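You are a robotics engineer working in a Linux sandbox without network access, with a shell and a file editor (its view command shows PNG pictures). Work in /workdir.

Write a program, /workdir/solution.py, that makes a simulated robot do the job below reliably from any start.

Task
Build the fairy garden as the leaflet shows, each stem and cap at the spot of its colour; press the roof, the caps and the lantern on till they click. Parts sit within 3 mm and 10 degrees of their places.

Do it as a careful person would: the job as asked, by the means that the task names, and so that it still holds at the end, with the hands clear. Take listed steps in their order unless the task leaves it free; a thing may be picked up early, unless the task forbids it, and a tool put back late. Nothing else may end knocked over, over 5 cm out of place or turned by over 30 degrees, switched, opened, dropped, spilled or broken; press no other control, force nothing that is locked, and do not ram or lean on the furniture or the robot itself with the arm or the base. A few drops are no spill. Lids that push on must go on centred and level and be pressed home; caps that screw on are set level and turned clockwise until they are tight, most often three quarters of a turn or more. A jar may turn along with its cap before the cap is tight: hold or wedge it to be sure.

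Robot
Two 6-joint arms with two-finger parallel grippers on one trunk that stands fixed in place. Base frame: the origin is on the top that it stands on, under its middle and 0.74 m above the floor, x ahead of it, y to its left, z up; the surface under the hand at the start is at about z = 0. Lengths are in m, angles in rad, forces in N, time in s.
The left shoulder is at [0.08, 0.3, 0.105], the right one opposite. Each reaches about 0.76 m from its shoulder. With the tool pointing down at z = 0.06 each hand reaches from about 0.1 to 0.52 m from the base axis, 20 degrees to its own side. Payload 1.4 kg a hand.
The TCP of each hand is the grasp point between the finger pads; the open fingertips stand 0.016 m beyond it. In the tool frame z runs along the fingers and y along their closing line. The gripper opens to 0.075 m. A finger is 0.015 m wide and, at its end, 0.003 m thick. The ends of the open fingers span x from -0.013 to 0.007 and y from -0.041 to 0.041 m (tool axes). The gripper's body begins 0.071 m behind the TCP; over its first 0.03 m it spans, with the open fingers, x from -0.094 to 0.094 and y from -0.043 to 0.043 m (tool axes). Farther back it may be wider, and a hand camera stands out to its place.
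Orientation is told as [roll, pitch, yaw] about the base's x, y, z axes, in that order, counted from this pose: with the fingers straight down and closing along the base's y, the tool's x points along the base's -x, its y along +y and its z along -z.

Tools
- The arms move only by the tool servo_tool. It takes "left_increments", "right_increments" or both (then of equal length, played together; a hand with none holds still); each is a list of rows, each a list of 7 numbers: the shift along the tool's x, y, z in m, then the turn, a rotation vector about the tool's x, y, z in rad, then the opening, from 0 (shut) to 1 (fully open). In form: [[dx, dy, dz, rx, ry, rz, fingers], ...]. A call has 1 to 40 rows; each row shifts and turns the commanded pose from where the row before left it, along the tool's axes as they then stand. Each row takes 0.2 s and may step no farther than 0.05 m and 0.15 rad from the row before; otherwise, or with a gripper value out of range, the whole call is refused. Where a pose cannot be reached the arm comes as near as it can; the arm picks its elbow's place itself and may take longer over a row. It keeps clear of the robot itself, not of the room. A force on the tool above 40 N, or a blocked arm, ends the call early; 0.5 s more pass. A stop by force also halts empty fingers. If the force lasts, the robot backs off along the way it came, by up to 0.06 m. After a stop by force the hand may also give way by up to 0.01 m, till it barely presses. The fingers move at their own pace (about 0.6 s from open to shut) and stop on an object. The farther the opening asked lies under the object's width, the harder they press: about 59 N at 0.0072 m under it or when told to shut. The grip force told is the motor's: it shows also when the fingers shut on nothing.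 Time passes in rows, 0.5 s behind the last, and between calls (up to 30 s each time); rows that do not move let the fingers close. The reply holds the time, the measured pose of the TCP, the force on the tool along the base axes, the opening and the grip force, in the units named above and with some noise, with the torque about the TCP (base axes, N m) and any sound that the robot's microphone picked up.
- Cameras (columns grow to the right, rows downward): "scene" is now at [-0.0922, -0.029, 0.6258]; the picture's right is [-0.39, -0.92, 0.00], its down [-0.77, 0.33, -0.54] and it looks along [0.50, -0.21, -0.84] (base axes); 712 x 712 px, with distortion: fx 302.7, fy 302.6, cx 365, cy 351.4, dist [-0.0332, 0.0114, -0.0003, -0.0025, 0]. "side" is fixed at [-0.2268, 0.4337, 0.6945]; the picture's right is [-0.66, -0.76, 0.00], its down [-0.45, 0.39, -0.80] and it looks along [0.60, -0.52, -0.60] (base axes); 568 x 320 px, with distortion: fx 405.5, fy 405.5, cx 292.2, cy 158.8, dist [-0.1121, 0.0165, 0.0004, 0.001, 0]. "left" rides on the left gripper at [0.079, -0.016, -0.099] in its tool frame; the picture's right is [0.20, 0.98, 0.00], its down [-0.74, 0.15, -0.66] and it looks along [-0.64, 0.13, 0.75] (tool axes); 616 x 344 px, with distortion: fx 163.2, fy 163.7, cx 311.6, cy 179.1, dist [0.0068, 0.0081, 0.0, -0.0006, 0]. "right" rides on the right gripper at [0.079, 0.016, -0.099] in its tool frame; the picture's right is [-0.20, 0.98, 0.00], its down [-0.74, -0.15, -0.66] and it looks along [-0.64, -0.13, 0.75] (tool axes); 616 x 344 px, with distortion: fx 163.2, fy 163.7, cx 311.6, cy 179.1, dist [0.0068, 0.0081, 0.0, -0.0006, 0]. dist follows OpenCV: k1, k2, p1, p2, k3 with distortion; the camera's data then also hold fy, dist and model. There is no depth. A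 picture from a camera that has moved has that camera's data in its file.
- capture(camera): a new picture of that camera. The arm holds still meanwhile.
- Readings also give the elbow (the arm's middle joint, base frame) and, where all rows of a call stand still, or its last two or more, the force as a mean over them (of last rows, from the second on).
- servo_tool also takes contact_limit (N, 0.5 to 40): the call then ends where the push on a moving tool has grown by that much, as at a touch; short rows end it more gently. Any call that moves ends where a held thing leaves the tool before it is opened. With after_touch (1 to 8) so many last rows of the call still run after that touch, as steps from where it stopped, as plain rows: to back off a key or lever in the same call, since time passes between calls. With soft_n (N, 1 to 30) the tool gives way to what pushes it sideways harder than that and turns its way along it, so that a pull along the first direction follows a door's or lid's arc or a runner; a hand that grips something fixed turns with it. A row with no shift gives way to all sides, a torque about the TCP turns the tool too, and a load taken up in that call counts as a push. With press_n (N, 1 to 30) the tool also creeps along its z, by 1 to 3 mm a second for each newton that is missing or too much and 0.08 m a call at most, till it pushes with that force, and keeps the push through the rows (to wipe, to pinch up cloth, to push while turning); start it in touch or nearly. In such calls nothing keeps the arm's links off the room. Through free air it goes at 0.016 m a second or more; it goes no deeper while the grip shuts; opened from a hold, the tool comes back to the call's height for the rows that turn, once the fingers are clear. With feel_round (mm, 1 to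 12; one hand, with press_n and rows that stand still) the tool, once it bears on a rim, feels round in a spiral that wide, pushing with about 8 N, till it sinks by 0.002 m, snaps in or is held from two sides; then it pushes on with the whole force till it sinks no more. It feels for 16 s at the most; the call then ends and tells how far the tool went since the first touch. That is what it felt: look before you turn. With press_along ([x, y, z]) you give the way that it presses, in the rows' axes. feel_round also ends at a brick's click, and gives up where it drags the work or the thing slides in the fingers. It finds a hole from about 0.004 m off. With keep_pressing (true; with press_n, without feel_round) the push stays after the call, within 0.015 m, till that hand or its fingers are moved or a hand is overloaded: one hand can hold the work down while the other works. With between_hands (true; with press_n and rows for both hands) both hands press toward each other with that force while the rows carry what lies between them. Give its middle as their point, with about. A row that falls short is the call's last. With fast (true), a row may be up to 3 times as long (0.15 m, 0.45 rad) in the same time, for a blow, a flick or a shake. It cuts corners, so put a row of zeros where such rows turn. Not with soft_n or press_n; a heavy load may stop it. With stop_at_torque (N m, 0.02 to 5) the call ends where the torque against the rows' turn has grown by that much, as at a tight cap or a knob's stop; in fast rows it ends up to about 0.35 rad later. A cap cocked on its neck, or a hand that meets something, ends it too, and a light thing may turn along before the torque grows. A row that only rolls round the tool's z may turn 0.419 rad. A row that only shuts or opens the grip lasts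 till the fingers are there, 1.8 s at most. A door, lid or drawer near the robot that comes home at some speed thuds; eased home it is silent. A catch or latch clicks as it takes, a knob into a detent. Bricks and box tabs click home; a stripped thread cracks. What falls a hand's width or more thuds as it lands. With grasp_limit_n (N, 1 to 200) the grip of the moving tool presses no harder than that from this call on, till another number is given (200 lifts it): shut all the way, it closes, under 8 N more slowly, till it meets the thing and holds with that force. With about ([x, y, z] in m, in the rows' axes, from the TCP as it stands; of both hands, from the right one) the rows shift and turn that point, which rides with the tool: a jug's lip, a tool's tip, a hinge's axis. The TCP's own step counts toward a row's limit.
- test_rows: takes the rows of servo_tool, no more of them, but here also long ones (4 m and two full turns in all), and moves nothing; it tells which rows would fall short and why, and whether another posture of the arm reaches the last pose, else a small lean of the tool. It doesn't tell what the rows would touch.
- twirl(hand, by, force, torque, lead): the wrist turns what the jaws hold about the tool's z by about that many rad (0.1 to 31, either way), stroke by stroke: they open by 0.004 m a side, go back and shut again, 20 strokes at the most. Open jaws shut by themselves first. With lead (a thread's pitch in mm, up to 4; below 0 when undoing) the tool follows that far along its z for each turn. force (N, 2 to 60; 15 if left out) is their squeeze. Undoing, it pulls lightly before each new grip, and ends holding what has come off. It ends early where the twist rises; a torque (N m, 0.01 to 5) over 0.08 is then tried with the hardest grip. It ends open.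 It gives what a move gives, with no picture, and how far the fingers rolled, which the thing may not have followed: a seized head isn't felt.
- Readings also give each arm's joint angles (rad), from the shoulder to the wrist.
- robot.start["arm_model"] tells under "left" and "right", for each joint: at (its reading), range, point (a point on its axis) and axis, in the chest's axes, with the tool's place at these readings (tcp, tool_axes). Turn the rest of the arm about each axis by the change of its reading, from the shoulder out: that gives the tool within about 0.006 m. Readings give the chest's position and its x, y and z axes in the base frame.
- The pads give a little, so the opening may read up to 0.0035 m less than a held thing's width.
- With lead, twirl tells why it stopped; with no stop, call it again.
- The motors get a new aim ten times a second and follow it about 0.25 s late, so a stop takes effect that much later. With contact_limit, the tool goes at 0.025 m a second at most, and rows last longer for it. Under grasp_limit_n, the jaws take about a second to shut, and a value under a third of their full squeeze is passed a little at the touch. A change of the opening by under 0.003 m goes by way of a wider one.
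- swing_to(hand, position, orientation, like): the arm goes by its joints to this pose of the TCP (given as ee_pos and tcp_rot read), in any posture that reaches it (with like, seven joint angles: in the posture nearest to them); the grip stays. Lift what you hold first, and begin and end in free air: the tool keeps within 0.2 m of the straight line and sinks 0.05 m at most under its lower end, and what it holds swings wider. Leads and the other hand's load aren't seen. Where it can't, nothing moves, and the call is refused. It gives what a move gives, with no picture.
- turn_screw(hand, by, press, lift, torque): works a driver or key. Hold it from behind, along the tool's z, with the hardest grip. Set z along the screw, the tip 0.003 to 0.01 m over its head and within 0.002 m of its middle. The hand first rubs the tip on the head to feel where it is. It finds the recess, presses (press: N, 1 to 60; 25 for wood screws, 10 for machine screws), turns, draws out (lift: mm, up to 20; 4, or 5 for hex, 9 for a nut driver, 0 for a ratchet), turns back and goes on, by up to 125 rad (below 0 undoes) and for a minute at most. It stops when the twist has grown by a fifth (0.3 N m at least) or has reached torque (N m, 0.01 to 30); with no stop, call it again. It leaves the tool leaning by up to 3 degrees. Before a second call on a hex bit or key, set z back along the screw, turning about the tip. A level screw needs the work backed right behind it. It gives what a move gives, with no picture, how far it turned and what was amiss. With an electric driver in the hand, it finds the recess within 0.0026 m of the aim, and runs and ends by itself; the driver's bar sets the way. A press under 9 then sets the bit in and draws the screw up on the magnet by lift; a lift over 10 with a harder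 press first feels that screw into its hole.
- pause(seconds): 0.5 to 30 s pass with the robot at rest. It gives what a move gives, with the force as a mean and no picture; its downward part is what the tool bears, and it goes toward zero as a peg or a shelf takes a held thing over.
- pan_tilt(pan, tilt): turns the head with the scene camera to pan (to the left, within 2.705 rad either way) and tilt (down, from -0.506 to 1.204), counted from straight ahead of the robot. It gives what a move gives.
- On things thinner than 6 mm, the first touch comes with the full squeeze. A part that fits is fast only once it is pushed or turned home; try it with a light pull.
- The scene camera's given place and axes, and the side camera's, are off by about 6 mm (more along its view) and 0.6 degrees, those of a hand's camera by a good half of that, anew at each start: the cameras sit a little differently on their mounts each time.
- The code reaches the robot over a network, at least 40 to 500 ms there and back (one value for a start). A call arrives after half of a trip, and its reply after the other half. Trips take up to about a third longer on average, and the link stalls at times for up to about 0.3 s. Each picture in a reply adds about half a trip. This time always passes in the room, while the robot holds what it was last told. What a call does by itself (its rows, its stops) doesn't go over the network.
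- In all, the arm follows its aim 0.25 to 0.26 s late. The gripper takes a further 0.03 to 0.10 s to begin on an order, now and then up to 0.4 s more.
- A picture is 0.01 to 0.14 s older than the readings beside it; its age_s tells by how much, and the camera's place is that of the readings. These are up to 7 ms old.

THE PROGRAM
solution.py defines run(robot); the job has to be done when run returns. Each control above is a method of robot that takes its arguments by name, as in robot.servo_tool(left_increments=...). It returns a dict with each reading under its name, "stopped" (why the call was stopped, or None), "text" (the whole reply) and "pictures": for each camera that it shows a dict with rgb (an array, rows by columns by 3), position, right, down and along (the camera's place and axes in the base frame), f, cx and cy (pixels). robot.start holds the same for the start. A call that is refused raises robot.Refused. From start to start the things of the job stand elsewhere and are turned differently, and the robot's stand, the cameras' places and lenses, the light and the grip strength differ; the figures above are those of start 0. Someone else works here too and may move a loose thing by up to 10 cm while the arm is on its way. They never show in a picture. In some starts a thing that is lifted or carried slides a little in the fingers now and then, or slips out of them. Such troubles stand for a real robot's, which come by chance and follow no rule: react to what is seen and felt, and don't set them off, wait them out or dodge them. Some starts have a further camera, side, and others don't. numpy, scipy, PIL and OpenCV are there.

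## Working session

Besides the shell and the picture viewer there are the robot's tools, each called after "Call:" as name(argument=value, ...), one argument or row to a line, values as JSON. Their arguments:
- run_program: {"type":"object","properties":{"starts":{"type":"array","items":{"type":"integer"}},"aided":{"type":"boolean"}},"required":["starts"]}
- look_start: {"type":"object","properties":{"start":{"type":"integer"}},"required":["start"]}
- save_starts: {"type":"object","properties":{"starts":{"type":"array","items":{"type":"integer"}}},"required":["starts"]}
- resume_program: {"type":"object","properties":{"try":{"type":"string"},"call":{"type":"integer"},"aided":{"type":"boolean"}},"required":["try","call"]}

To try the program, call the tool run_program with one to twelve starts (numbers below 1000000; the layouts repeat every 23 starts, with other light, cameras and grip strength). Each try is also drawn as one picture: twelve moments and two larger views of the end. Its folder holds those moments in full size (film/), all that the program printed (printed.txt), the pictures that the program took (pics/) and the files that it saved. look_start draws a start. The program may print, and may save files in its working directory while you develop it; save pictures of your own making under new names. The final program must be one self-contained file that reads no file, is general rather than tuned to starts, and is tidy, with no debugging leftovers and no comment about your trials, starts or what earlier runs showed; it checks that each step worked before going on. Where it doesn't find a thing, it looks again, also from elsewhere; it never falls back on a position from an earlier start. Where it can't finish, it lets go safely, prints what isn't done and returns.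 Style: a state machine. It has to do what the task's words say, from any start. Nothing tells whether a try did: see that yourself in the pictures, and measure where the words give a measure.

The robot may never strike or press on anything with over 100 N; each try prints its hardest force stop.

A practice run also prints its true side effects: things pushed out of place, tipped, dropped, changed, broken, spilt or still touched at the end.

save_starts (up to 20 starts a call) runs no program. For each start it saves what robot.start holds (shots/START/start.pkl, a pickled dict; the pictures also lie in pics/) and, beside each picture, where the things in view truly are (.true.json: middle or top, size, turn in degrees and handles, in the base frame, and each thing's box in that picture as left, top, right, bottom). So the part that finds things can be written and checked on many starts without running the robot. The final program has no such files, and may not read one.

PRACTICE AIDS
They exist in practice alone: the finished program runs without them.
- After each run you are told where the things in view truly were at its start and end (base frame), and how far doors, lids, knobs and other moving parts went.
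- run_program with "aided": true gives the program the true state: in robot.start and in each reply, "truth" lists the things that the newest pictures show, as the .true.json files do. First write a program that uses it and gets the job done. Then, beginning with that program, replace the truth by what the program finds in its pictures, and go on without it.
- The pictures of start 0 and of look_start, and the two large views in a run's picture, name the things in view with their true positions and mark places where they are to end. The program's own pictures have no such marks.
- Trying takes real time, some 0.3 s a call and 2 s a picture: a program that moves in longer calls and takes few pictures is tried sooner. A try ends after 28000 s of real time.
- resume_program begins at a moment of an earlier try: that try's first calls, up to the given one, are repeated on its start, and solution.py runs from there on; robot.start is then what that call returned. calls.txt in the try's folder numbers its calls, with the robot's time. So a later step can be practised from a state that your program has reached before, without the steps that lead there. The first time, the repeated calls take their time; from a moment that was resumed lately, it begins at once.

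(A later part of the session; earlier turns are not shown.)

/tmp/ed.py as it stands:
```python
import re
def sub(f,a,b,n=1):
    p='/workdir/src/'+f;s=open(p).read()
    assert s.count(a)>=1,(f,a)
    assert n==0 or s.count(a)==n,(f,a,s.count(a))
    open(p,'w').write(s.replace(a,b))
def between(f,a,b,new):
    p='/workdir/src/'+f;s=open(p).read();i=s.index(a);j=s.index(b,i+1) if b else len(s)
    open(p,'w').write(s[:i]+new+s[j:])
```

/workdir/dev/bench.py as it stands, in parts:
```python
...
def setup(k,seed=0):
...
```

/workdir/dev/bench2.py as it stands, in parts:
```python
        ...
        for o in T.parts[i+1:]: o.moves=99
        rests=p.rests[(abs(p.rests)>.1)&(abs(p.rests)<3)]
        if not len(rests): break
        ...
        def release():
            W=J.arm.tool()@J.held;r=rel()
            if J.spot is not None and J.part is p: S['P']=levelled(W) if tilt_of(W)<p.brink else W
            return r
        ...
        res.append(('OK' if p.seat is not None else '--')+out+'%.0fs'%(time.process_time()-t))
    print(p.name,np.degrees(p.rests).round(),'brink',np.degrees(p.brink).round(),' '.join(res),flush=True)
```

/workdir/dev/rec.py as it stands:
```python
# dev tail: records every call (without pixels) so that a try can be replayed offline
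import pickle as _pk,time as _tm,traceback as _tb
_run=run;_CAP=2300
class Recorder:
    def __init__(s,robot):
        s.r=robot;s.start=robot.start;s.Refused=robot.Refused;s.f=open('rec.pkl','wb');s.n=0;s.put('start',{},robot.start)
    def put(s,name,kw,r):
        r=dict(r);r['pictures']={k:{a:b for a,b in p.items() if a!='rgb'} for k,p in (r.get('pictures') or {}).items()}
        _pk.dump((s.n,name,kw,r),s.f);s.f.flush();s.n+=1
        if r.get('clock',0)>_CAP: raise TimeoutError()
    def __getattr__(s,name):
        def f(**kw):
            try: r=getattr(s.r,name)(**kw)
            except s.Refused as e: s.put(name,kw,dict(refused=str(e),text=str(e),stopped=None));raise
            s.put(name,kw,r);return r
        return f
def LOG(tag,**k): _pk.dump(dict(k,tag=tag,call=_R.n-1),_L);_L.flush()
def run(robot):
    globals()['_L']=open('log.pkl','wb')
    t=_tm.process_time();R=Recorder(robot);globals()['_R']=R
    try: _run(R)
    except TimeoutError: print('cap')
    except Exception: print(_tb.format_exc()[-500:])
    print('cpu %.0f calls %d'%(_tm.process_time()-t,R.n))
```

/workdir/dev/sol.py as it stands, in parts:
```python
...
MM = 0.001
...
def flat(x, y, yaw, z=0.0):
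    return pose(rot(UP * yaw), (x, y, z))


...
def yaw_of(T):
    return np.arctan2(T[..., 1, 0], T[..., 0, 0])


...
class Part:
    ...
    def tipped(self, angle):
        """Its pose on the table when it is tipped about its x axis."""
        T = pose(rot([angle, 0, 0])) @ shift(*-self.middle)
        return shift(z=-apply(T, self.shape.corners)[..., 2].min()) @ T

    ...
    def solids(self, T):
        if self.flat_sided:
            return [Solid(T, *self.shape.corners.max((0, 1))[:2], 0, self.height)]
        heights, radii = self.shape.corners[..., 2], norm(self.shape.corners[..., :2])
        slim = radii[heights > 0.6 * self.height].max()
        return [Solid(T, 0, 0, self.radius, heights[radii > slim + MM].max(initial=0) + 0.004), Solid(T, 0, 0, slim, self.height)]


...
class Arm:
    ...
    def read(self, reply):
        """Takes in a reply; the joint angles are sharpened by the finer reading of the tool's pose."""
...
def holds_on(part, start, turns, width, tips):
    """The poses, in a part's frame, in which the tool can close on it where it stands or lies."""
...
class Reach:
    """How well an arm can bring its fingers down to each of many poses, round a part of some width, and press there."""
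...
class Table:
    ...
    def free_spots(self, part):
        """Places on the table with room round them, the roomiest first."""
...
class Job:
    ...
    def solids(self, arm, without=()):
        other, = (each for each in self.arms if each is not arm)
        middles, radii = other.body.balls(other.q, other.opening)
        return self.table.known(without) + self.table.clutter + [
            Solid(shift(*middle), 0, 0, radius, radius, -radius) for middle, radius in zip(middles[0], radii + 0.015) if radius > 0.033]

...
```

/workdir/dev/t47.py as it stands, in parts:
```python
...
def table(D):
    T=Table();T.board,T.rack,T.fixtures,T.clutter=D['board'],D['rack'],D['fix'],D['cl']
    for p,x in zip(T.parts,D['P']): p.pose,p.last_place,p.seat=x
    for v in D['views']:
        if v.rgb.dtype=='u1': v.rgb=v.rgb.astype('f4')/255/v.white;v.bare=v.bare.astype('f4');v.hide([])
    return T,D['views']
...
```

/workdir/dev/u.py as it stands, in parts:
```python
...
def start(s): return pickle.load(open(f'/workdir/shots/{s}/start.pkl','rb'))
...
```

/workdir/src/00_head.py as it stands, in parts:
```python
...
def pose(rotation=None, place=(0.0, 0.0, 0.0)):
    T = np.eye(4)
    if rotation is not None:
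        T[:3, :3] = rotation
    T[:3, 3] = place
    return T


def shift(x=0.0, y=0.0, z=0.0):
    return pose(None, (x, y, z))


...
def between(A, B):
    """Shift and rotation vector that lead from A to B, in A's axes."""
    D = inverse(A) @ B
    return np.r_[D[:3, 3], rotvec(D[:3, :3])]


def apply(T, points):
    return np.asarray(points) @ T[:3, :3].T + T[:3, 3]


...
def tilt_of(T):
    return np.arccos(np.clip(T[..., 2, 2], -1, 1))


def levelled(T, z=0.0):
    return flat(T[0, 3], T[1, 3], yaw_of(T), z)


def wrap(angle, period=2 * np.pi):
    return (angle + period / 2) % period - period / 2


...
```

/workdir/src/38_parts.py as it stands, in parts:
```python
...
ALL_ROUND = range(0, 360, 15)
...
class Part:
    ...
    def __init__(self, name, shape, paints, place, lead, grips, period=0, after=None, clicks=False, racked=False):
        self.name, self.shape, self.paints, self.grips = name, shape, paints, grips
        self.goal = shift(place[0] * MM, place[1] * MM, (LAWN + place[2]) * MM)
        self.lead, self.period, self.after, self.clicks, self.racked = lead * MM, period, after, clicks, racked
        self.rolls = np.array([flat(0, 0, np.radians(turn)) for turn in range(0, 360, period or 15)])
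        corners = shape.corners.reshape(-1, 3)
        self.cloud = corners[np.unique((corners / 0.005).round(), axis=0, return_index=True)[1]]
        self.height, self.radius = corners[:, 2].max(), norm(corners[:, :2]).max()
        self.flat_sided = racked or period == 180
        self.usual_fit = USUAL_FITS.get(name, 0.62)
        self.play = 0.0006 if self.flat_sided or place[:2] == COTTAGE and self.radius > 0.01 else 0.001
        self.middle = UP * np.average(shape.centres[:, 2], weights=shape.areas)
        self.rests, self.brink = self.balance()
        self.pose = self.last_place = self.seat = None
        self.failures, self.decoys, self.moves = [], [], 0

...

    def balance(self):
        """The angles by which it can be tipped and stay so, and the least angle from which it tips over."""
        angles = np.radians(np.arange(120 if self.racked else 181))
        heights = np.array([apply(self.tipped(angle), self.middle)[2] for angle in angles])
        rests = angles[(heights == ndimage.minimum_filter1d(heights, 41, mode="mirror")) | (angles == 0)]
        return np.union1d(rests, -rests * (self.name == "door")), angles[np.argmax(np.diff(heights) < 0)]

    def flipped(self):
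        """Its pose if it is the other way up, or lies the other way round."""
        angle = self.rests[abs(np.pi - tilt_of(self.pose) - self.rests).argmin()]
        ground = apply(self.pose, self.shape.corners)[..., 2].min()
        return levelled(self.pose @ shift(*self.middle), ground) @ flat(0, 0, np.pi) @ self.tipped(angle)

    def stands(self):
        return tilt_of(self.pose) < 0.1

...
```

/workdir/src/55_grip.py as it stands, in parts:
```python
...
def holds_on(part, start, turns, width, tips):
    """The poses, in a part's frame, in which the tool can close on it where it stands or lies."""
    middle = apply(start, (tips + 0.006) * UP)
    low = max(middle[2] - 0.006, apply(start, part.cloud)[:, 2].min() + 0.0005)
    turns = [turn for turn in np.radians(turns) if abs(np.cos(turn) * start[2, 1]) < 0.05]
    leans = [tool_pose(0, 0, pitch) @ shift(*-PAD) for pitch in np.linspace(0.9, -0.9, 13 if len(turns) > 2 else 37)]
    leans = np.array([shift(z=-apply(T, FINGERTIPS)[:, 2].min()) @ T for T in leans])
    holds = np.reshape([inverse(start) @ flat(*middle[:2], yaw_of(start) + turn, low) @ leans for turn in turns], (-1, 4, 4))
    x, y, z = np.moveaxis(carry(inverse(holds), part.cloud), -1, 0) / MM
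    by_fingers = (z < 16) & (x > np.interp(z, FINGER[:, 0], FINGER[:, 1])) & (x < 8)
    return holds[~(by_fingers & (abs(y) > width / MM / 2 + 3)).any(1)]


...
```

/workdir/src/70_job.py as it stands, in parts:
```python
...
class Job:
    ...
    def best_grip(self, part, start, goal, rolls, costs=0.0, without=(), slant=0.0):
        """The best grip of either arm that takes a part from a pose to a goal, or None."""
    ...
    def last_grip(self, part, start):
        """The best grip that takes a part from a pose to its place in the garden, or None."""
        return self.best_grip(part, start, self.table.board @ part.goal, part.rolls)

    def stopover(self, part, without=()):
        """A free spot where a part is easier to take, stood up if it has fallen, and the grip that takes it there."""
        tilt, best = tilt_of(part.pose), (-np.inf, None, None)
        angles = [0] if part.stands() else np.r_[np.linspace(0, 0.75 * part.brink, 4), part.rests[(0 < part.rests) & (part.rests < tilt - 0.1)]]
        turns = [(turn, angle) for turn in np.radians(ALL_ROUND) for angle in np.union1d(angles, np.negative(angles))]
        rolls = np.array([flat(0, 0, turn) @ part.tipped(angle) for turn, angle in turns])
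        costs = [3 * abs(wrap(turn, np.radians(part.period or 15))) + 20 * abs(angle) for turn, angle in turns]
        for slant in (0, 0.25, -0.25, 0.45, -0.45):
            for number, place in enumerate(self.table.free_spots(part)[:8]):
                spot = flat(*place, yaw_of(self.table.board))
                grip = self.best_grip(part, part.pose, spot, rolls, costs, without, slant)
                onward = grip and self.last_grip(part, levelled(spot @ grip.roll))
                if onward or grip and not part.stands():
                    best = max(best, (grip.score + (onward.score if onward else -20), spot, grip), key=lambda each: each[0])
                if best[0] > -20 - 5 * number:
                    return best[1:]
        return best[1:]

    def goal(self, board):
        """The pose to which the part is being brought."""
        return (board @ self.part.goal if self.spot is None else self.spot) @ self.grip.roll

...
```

```bash
cd /workdir/dev; cat > t72.py <<'EOF'
from bench import *
J,R=setup(int(sys.argv[1]));T=J.table
for o in T.parts: o.pose=None
p=T.parts[-1];a=J.arm;S=J.solids(a,[p])
for tips in (13,22):
  for yaw in (0,90,180):
    P=flat(.3,T.board[1,3]+.22,np.radians(yaw)+yaw_of(T.board))@p.tipped(np.pi/2)
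    H=holds_on(p,P,(90,270),.0434,tips*MM);pick=Reach(a,P@H,.0434,.025,0,S);ok=np.isfinite(pick.score)
    ang=np.degrees(np.arctan2(H[:,2,0],-H[:,2,2]))
    print(tips,yaw,'pick',sorted(ang[ok].round(),key=abs)[:8])
    for name,G in (('table',flat(.3,T.board[1,3]+.22,yaw_of(T.board))),*[('slot',T.board@q.goal) for q in T.parts[-3:]]):
      if yaw==0:
        pl=Reach(a,G@p.rolls[:,None]@H,.0434,.025,G[2,3],S);ok2=np.isfinite(pl.score).any(0);print('   ',name,ang[ok2].min().round(),ang[ok2].max().round())
EOF
python t72.py 0; python t72.py 1
```

```text
13 0 pick [np.float64(44.0), np.float64(47.0), np.float64(50.0), np.float64(53.0), np.float64(56.0), np.float64(58.0), np.float64(61.0), np.float64(64.0)]
    table -50.0 -38.0
    slot -53.0 -38.0
13 0 pick [np.float64(44.0), np.float64(47.0), np.float64(50.0), np.float64(53.0), np.float64(56.0), np.float64(58.0), np.float64(61.0), np.float64(64.0)]
    table -50.0 41.0
    slot -47.0 38.0
    slot 38.0 38.0
    slot 38.0 38.0
13 90 pick [np.float64(53.0), np.float64(56.0), np.float64(58.0), np.float64(61.0), np.float64(64.0), np.float64(67.0), np.float64(70.0), np.float64(73.0)]
13 180 pick [np.float64(-67.0), np.float64(-70.0), np.float64(-73.0), np.float64(-76.0), np.float64(-79.0), np.float64(-81.0), np.float64(-84.0), np.float64(-87.0)]
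22 0 pick []
    table -53.0 47.0
    slot -47.0 38.0Traceback (most recent call last):
  File "/workdir/dev/t72.py", line 13, in <module>
    pl=Reach(a,G@p.rolls[:,None]@H,.0434,.025,G[2,3],S);ok2=np.isfinite(pl.score).any(0);print('   ',name,ang[ok2].min().round(),ang[ok2].max().round())
                                                                                                          ~~~~~~~~~~~~^^
    return umr_minimum(a, axis, None, out, keepdims, initial, where)
ValueError: zero-size array to reduction operation minimum which has no identity
Traceback (most recent call last):
  File "/workdir/dev/t72.py", line 13, in <module>
    pl=Reach(a,G@p.rolls[:,None]@H,.0434,.025,G[2,3],S);ok2=np.isfinite(pl.score).any(0);print('   ',name,ang[ok2].min().round(),ang[ok2].max().round())
                                                                                                          ~~~~~~~~~~~~^^
ValueError: zero-size array to reduction operation minimum which has no identity
```

```bash
cd /tmp && cat > e6.py <<'EOF'
from ed import *
sub('55_grip.py','abs(np.cos(turn) * start[2, 1]) < 0.05]','abs(np.cos(turn) * start[2, 1]) < 0.05] or np.radians([90, 270])')
between('70_job.py','    def stopover','    def goal','''    def righting_grip(self, part, start, spot, without=(), slant=0.0):
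        """The best grip that leaves a part standing on a spot of the table, or at least nearer to that, or None."""
        angles = np.r_[np.linspace(0, 0.75 * part.brink, 4), part.rests[part.rests > 0]]
        angles = np.union1d(0, angles[angles < tilt_of(start) - 0.1]) * (1 if start[2, 1] > -0.5 else -1)
        turns = [(turn, angle) for turn in np.radians(ALL_ROUND) for angle in angles]
        rolls = np.array([flat(0, 0, turn) @ part.tipped(angle) for turn, angle in turns])
        costs = [3 * abs(wrap(turn, np.radians(part.period or 15))) + 20 * abs(angle) for turn, angle in turns]
        return self.best_grip(part, start, spot, rolls, costs, without, slant)

    def shifting_grip(self, part, spot, without, slant):
        """The best grip that lays a fallen part on a spot of the table, turned so that it can be righted there, or None."""
        rolls = np.array([flat(0, 0, turn) @ part.tipped(part.rest_near(part.tipping())) for turn in np.radians(ALL_ROUND[::2])])
        if self.best_grip(part, part.pose, spot, rolls, 0, without, slant) is None:
            return None
        onwards = [self.righting_grip(part, spot @ roll, spot) for roll in rolls]
        return self.best_grip(part, part.pose, spot, rolls, [-grip.score if grip else np.inf for grip in onwards], without, slant)

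    def stopover(self, part, without=()):
        """A free spot where a part is easier to take, and the grip that takes it there."""
        spots, best = [flat(*place, yaw_of(self.table.board)) for place in self.table.free_spots(part)[:8]], (-np.inf, None, None)
        for slant in (0, 0.25, -0.25, 0.45, -0.45):
            for number, spot in enumerate(spots):
                grip = self.righting_grip(part, part.pose, spot, without, slant)
                onward = grip and self.last_grip(part, levelled(spot @ grip.roll))
                if onward or grip and not part.stands():
                    best = max(best, (grip.score + (onward.score if onward else -20), spot, grip), key=lambda each: each[0])
                if best[0] > -20 - 5 * number:
                    return best[1:]
            for spot in spots if best[1] is None and not part.stands() else []:
                grip = self.shifting_grip(part, spot, without, slant)
                if grip:
                    return spot, grip
        return best[1:]

''')
between('38_parts.py','    def flipped','    def stands','''    def tipping(self):
        """The angle by which it is tipped about its x axis."""
        return tilt_of(self.pose) * (1 if self.pose[2, 1] > -0.5 else -1)

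    def rest_near(self, angle):
        return self.rests[abs(self.rests - angle).argmin()]

    def flipped(self):
        """Its pose if it is the other way up, or lies the other way round."""
        ground = apply(self.pose, self.shape.corners)[..., 2].min()
        return levelled(self.pose @ shift(*self.middle), ground) @ flat(0, 0, np.pi) @ self.tipped(self.rest_near(np.pi - self.tipping()))

''')
EOF
python e6.py; cat > e7.py <<'EOF'
from ed import *
between('38_parts.py','    def tipping','    def stands','''    def resting(self, angle):
        """Its pose on the table when it rests tipped by about that angle."""
        return self.tipped(self.rests[abs(self.rests - angle).argmin()])

    def flipped(self):
        """Its pose if it is the other way up, or lies the other way round."""
        ground = apply(self.pose, self.shape.corners)[..., 2].min()
        return levelled(self.pose @ shift(*self.middle), ground) @ flat(0, 0, np.pi) @ self.resting(np.pi - tipping(self.pose))

''')
sub('00_head.py','''def levelled(''','''def tipping(T):
    """The angle by which a pose is tipped about its level x axis."""
    return tilt_of(T) * (1 if T[2, 1] > -0.5 else -1)


def levelled(''')
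sub('70_job.py',"part.tipped(part.rest_near(part.tipping()))","part.resting(tipping(part.pose))")
sub('70_job.py',"* (1 if start[2, 1] > -0.5 else -1)","* np.sign(tipping(start))")
EOF
python e7.py; cd /workdir; ./build.sh rec.py; cd dev; sed -i 's/rests=p.rests\[(abs(p.rests)>.1)&(abs(p.rests)<3)\]/rests=p.rests[abs(p.rests)>.1]/; s/res.append((.OK. if p.seat is not None else .--.)/res.append(("OK" if p.seat is not None else "--")+"%.0f"%np.degrees(a)/' bench2.py; export OMP_NUM_THREADS=1 OPENBLAS_NUM_THREADS=1; (timeout 570 python bench2.py "[0,1,2,3,5,6,7,18]" 4 > /tmp/b1.txt 2>&1 &  timeout 570 python bench2.py "[9,10,14,15,16,4]" 4 > /tmp/b2.txt 2>&1; wait); cat /tmp/b1.txt /tmp/b2.txt | cut -c1-400
```

```text
door [-89.   0.  89.] brink 7.0 --89[r-40/89]!!!!!!!!!72s --89[r-44/89]!!!!!!!!!85s OK-89[r-43/89][r-20]9s OK-89[r-39/89][r-20]11s
tea light [  0.  90. 133.] brink 65.0 OK133[r-33/49][r-6]4s OK133[r-31/49][r-6]3s --90!!!!!!!!!49s OK90[r-15/0][r-6]2s
lower storey [  0.  88. 180.] brink 45.0 --180[r-62/180][r-61/180][r-61/180][r-61/180][r-61/180][r-61/180][r-61/180][r-61/180][r-61/180][r-61/180][r-61/180][r-61/180][r-61/180][r-61/180][r-61/180][r-61/180][r-61/180][r-61/180]208s OK180[r-74/180][r-53/88 s0.3][r-21/11][r-7]19s OK88[r-28/34][r-6]4s OK180[r-76/180][r-53/88 s0.3][r-21/11][r-7]18s
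upper storey [  0.  94. 180.] brink 48.0 OK180[r-64/180][r-51/94][r-31/12][r-8]17s OK94[r-48/36 s0.5][r-7]11s OK180[r-70/180][r-54/94][l-33/24][r-7]19s OK94[r-22/24][r-6]2s
short stem [  0. 102.] brink 39.0 OK102[r-24/19][r-5]2s OK102[r-48/102][r-30/29][r-6]7s OK102[r-18/10][r-7]2s OK102[r-50/102][l-38/29][r-7]9s
lantern [ 0. 90.] brink 38.0 OK90[r-25/9][r-8]3s OK90[r-47/90][l-32/28][r-8]9s OK90[r-31/90][r-20/9][r-8]7s OK90[r-21/19][r-8]1s
stump [  0.  96. 180.] brink 58.0 OK96[r-22/15][r-6]3s OK180[r-56/96][r-32/44][r-6]7s OK96[r-50/96][r-27/29][r-7]6s OK96[r-28/29][r-6]2s
bridge [  0.  90. 180.] brink 35.0 OK90[r-27/18][r-9]3s OK90[r-27/18][r-9]2s --180[r-74/180][r-68/180][r-68/180][r-68/180][r-68/180][r-68/180][r-68/180][r-68/180][r-68/180][r-68/180][r-68/180][r-68/180][r-68/180][r-68/180][r-68/180][r-68/180][r-68/180][r-68/180]71s --180[r-64/180][r-65/180][r-65/180][r-65/180][r-65/180][r-65/180][r-65/180][r-65/180][r-65/180][r-65/180][r-65/180][r-65/180][r-65/180
fence [ 0. 90.] brink 10.0 OK90[r-19/0][r-8]2s --90[r-49/90]!no free way!!!!!!!!58s --90[r-46/90 s0.5]!!!!!!!!!67s --90[r-60/90 s0.2]!!!!!!!!!68s
roof [  0. 130.] brink 75.0 OK130[l-54/130][r-40/56][r-6]6s OK130[r-39/56][r-6]2s OK130[r-39/56][r-6]3s OK130[r-39/56][r-6]2s
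```

```bash
cd /tmp && cat > e8.py <<'EOF'
from ed import *
between('38_parts.py','    def balance','    def resting','''    def balance(self):
        """The angles by which it can be tipped and stay so, and for each some angles from which it falls back to that."""
        angles = np.radians(np.arange(120 if self.racked else 181))
        heights = np.array([apply(self.tipped(angle), self.middle)[2] for angle in angles])
        rests = np.flatnonzero((heights == ndimage.minimum_filter1d(heights, 41, mode="mirror")) | (angles == 0))
        leans = [(angles[a], lean) for a, b in zip(rests, rests[1:]) for lean in np.linspace(0, 0.75, 4) * angles[heights[a:b].argmax()]]
        return np.union1d(angles[rests], -angles[rests] * (self.name == "door")), leans

''')
sub('38_parts.py','self.rests, self.brink =','self.rests, self.leans =')
between('70_job.py','        angles = np.r_[np.linspace(0, 0.75','        return self.best_grip(part, start, spot','''        tipped, turns = tipping(start), np.radians(ALL_ROUND)
        ways = [(turn, np.copysign(rest + lean, tipped), lean, spin) for turn in turns
                for rest, lean in part.leans if rest + lean < max(abs(tipped) - 0.1, 0.01)
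                for spin in (turns[::3] if tipped > 3.1 and not part.flat_sided else [0])]
        rolls = np.array([flat(0, 0, turn) @ part.tipped(angle) @ flat(0, 0, spin) for turn, angle, _, spin in ways])
        costs = [3 * abs(wrap(turn, np.radians(part.period or 15))) + 10 * (abs(angle) + lean) for turn, angle, lean, _ in ways]
''')
EOF
python e8.py; cd /workdir; grep -n brink src/*; ./build.sh rec.py; cd dev; python - <<'EOF'
s=open('bench2.py').read()
s=s.replace("S['P']=levelled(W) if tilt_of(W)<p.brink else W","""
                W=J.goal(T.board);t=tipping(W);t=min(p.leans+[(r,0) for r in p.rests],key=lambda e:abs(e[0]+e[1]-t))[0]
                y=yaw_of(W) if abs(W[2,2])>.99 else np.arctan2(W[0,2],-W[1,2])+np.pi*(tipping(W)<0)
                S['P']=flat(*J.spot[:2,3]+rng.normal(0,.003,2),-np.pi/2 if t>3 and not p.flat_sided else y+rng.normal(0,.03))@p.tipped(t)""").replace("'brink',np.degrees(p.brink).round(),","")
open('bench2.py','w').write(s)
EOF
export OMP_NUM_THREADS=1 OPENBLAS_NUM_THREADS=1; (timeout 570 python bench2.py "[0,1,2,3,5,6,7,18]" 4 > /tmp/b1.txt 2>&1 &  timeout 570 python bench2.py "[15,16,17,14]" 4 > /tmp/b2.txt 2>&1; wait); cat /tmp/b1.txt /tmp/b2.txt | cut -c1-400
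```

```text
door [-89.   0.  89.] OK89[r-40/89][r-23/5][r-6]12s OK89[r-44/89][r-26/5][r-7]11s OK-89[r-43/89][r-18]9s OK-89[r-39/89][r-18]12s
tea light [  0.  90. 133.] OK133[r-27/90][r-19/16][r-6]7s OK133[r-26/90][r-29/90][r-17/16][r-6]16s --90!!!!!!!!!54s OK90[r-15/0][r-6]2s
lower storey [  0.  88. 180.] OK180[r-32/99][r-7]6s OK180[r-33/110][r-36/88][l-20/0][r-7]17s OK88[r-28/34][r-6]4s OK180[r-33/99][r-7]6s
upper storey [  0.  94. 180.] OK180[r-36/111][r-26/32][r-7]7s OK94[r-48/33 s0.5][r-9]13s OK180[r-30/94][r-7]6s OK94[r-25/32][r-6]3s
chimney pot [  0.  90. 180.] OK180[r-35/114][r-8]5s OK180[r-35/114][r-8]5s OK90[r-33/90][r-18/9][r-10]6s OK90[r-41/28][r-8]3s
lamp post [ 0. 95.] OK95[r-45/95][l-27/12][l-8]8s OK95[r-19/12][r-8]2s OK95[r-22/18][r-8]1s OK95[r-55/95][r-28/12][r-7]5s
tall stem [ 0. 95.] OK95[r-46/95][l-30/16][r-7]6s OK95[r-42/95][r-20/5][r-6]8s OK95[r-20/10][r-6]2s OK95[r-25/5][r-6]3s
fence [ 0. 90.] OK90[r-40/90][r-23/8][r-9]6s OK90[r-22/8][r-6]2s OK90[r-58/90][r-23/5][r-7]6s --90!!!!!!!!!85s
bridge [  0.  90. 180.] OK90[r-27/18][r-9]3s OK90[r-27/18][r-9]2s OK180[r-45/134][r-57/90][r-24/9][r-9]10s OK180[r-44/180][r-36/105][r-31/18][r-9]9s
fence [ 0. 90.] OK90[r-19/0][r-8]2s OK90[r-49/90]!no free way[r-27]7s OK90[r-46/90 s0.5][r-20/8][r-11]13s OK90[r-60/90 s0.2][r-30]8s
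fence [ 0. 90.] OK90[r-37/90][r-21/8][r-7]6s OK90[r-43/90][r-24/8][r-8]10s OK90[r-61/90][r-27]4s OK90[r-22/8][r-7]2s
stump [  0.  96. 180.] OK96[r-22/15][r-6]3s OK180[r-33/105][r-6]4s OK96[r-50/96][r-27/29][r-7]7s OK96[r-28/29][r-6]2s
```

```bash
cd /workdir && ls && wc -l src/*.py && cat build.sh && cat dev/rec.py
```

```text
build.sh
dev
pics
runs
shots
solution.py
src
start0
   104 src/00_head.py
    48 src/10_board.py
   131 src/20_chain.py
   143 src/30_view.py
    11 src/32_paints.py
   157 src/34_shape.py
   110 src/36_kit.py
   117 src/38_parts.py
    35 src/40_findboard.py
    74 src/42_room.py
    94 src/44_search.py
   117 src/46_body.py
   206 src/50_arm.py
   146 src/55_grip.py
   258 src/60_table.py
   603 src/70_job.py
  2354 total
#!/bin/bash
# ./build.sh            -> final solution.py (lines ending in #dev are dropped);  ./build.sh tail.py -> with a development tail
cd /workdir; (cat src/*.py; echo; echo "def LOG(*a, **k): pass") > dev/sol.py
if [ $# = 0 ]; then cat src/*.py | grep -v '#dev$' > solution.py; else cp dev/sol.py solution.py; fi
for t in "$@"; do echo >> solution.py; cat dev/$t >> solution.py; done
# dev tail: records every call (without pixels) so that a try can be replayed offline
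import pickle as _pk,time as _tm,traceback as _tb
_run=run;_CAP=2300
class Recorder:
    def __init__(s,robot):
        s.r=robot;s.start=robot.start;s.Refused=robot.Refused;s.f=open('rec.pkl','wb');s.n=0;s.put('start',{},robot.start)
    def put(s,name,kw,r):
        r=dict(r);r['pictures']={k:{a:b for a,b in p.items() if a!='rgb'} for k,p in (r.get('pictures') or {}).items()}
        _pk.dump((s.n,name,kw,r),s.f);s.f.flush();s.n+=1
        if r.get('clock',0)>_CAP: raise TimeoutError()
    def __getattr__(s,name):
        def f(**kw):
            try: r=getattr(s.r,name)(**kw)
            except s.Refused as e: s.put(name,kw,dict(refused=str(e),text=str(e),stopped=None));raise
            s.put(name,kw,r);return r
        return f
def LOG(tag,**k): _pk.dump(dict(k,tag=tag,call=_R.n-1),_L);_L.flush()
def run(robot):
    globals()['_L']=open('log.pkl','wb')
    t=_tm.process_time();R=Recorder(robot);globals()['_R']=R
    try: _run(R)
    except TimeoutError: print('cap')
    except Exception: print(_tb.format_exc()[-500:])
    print('cpu %.0f calls %d'%(_tm.process_time()-t,R.n))
```

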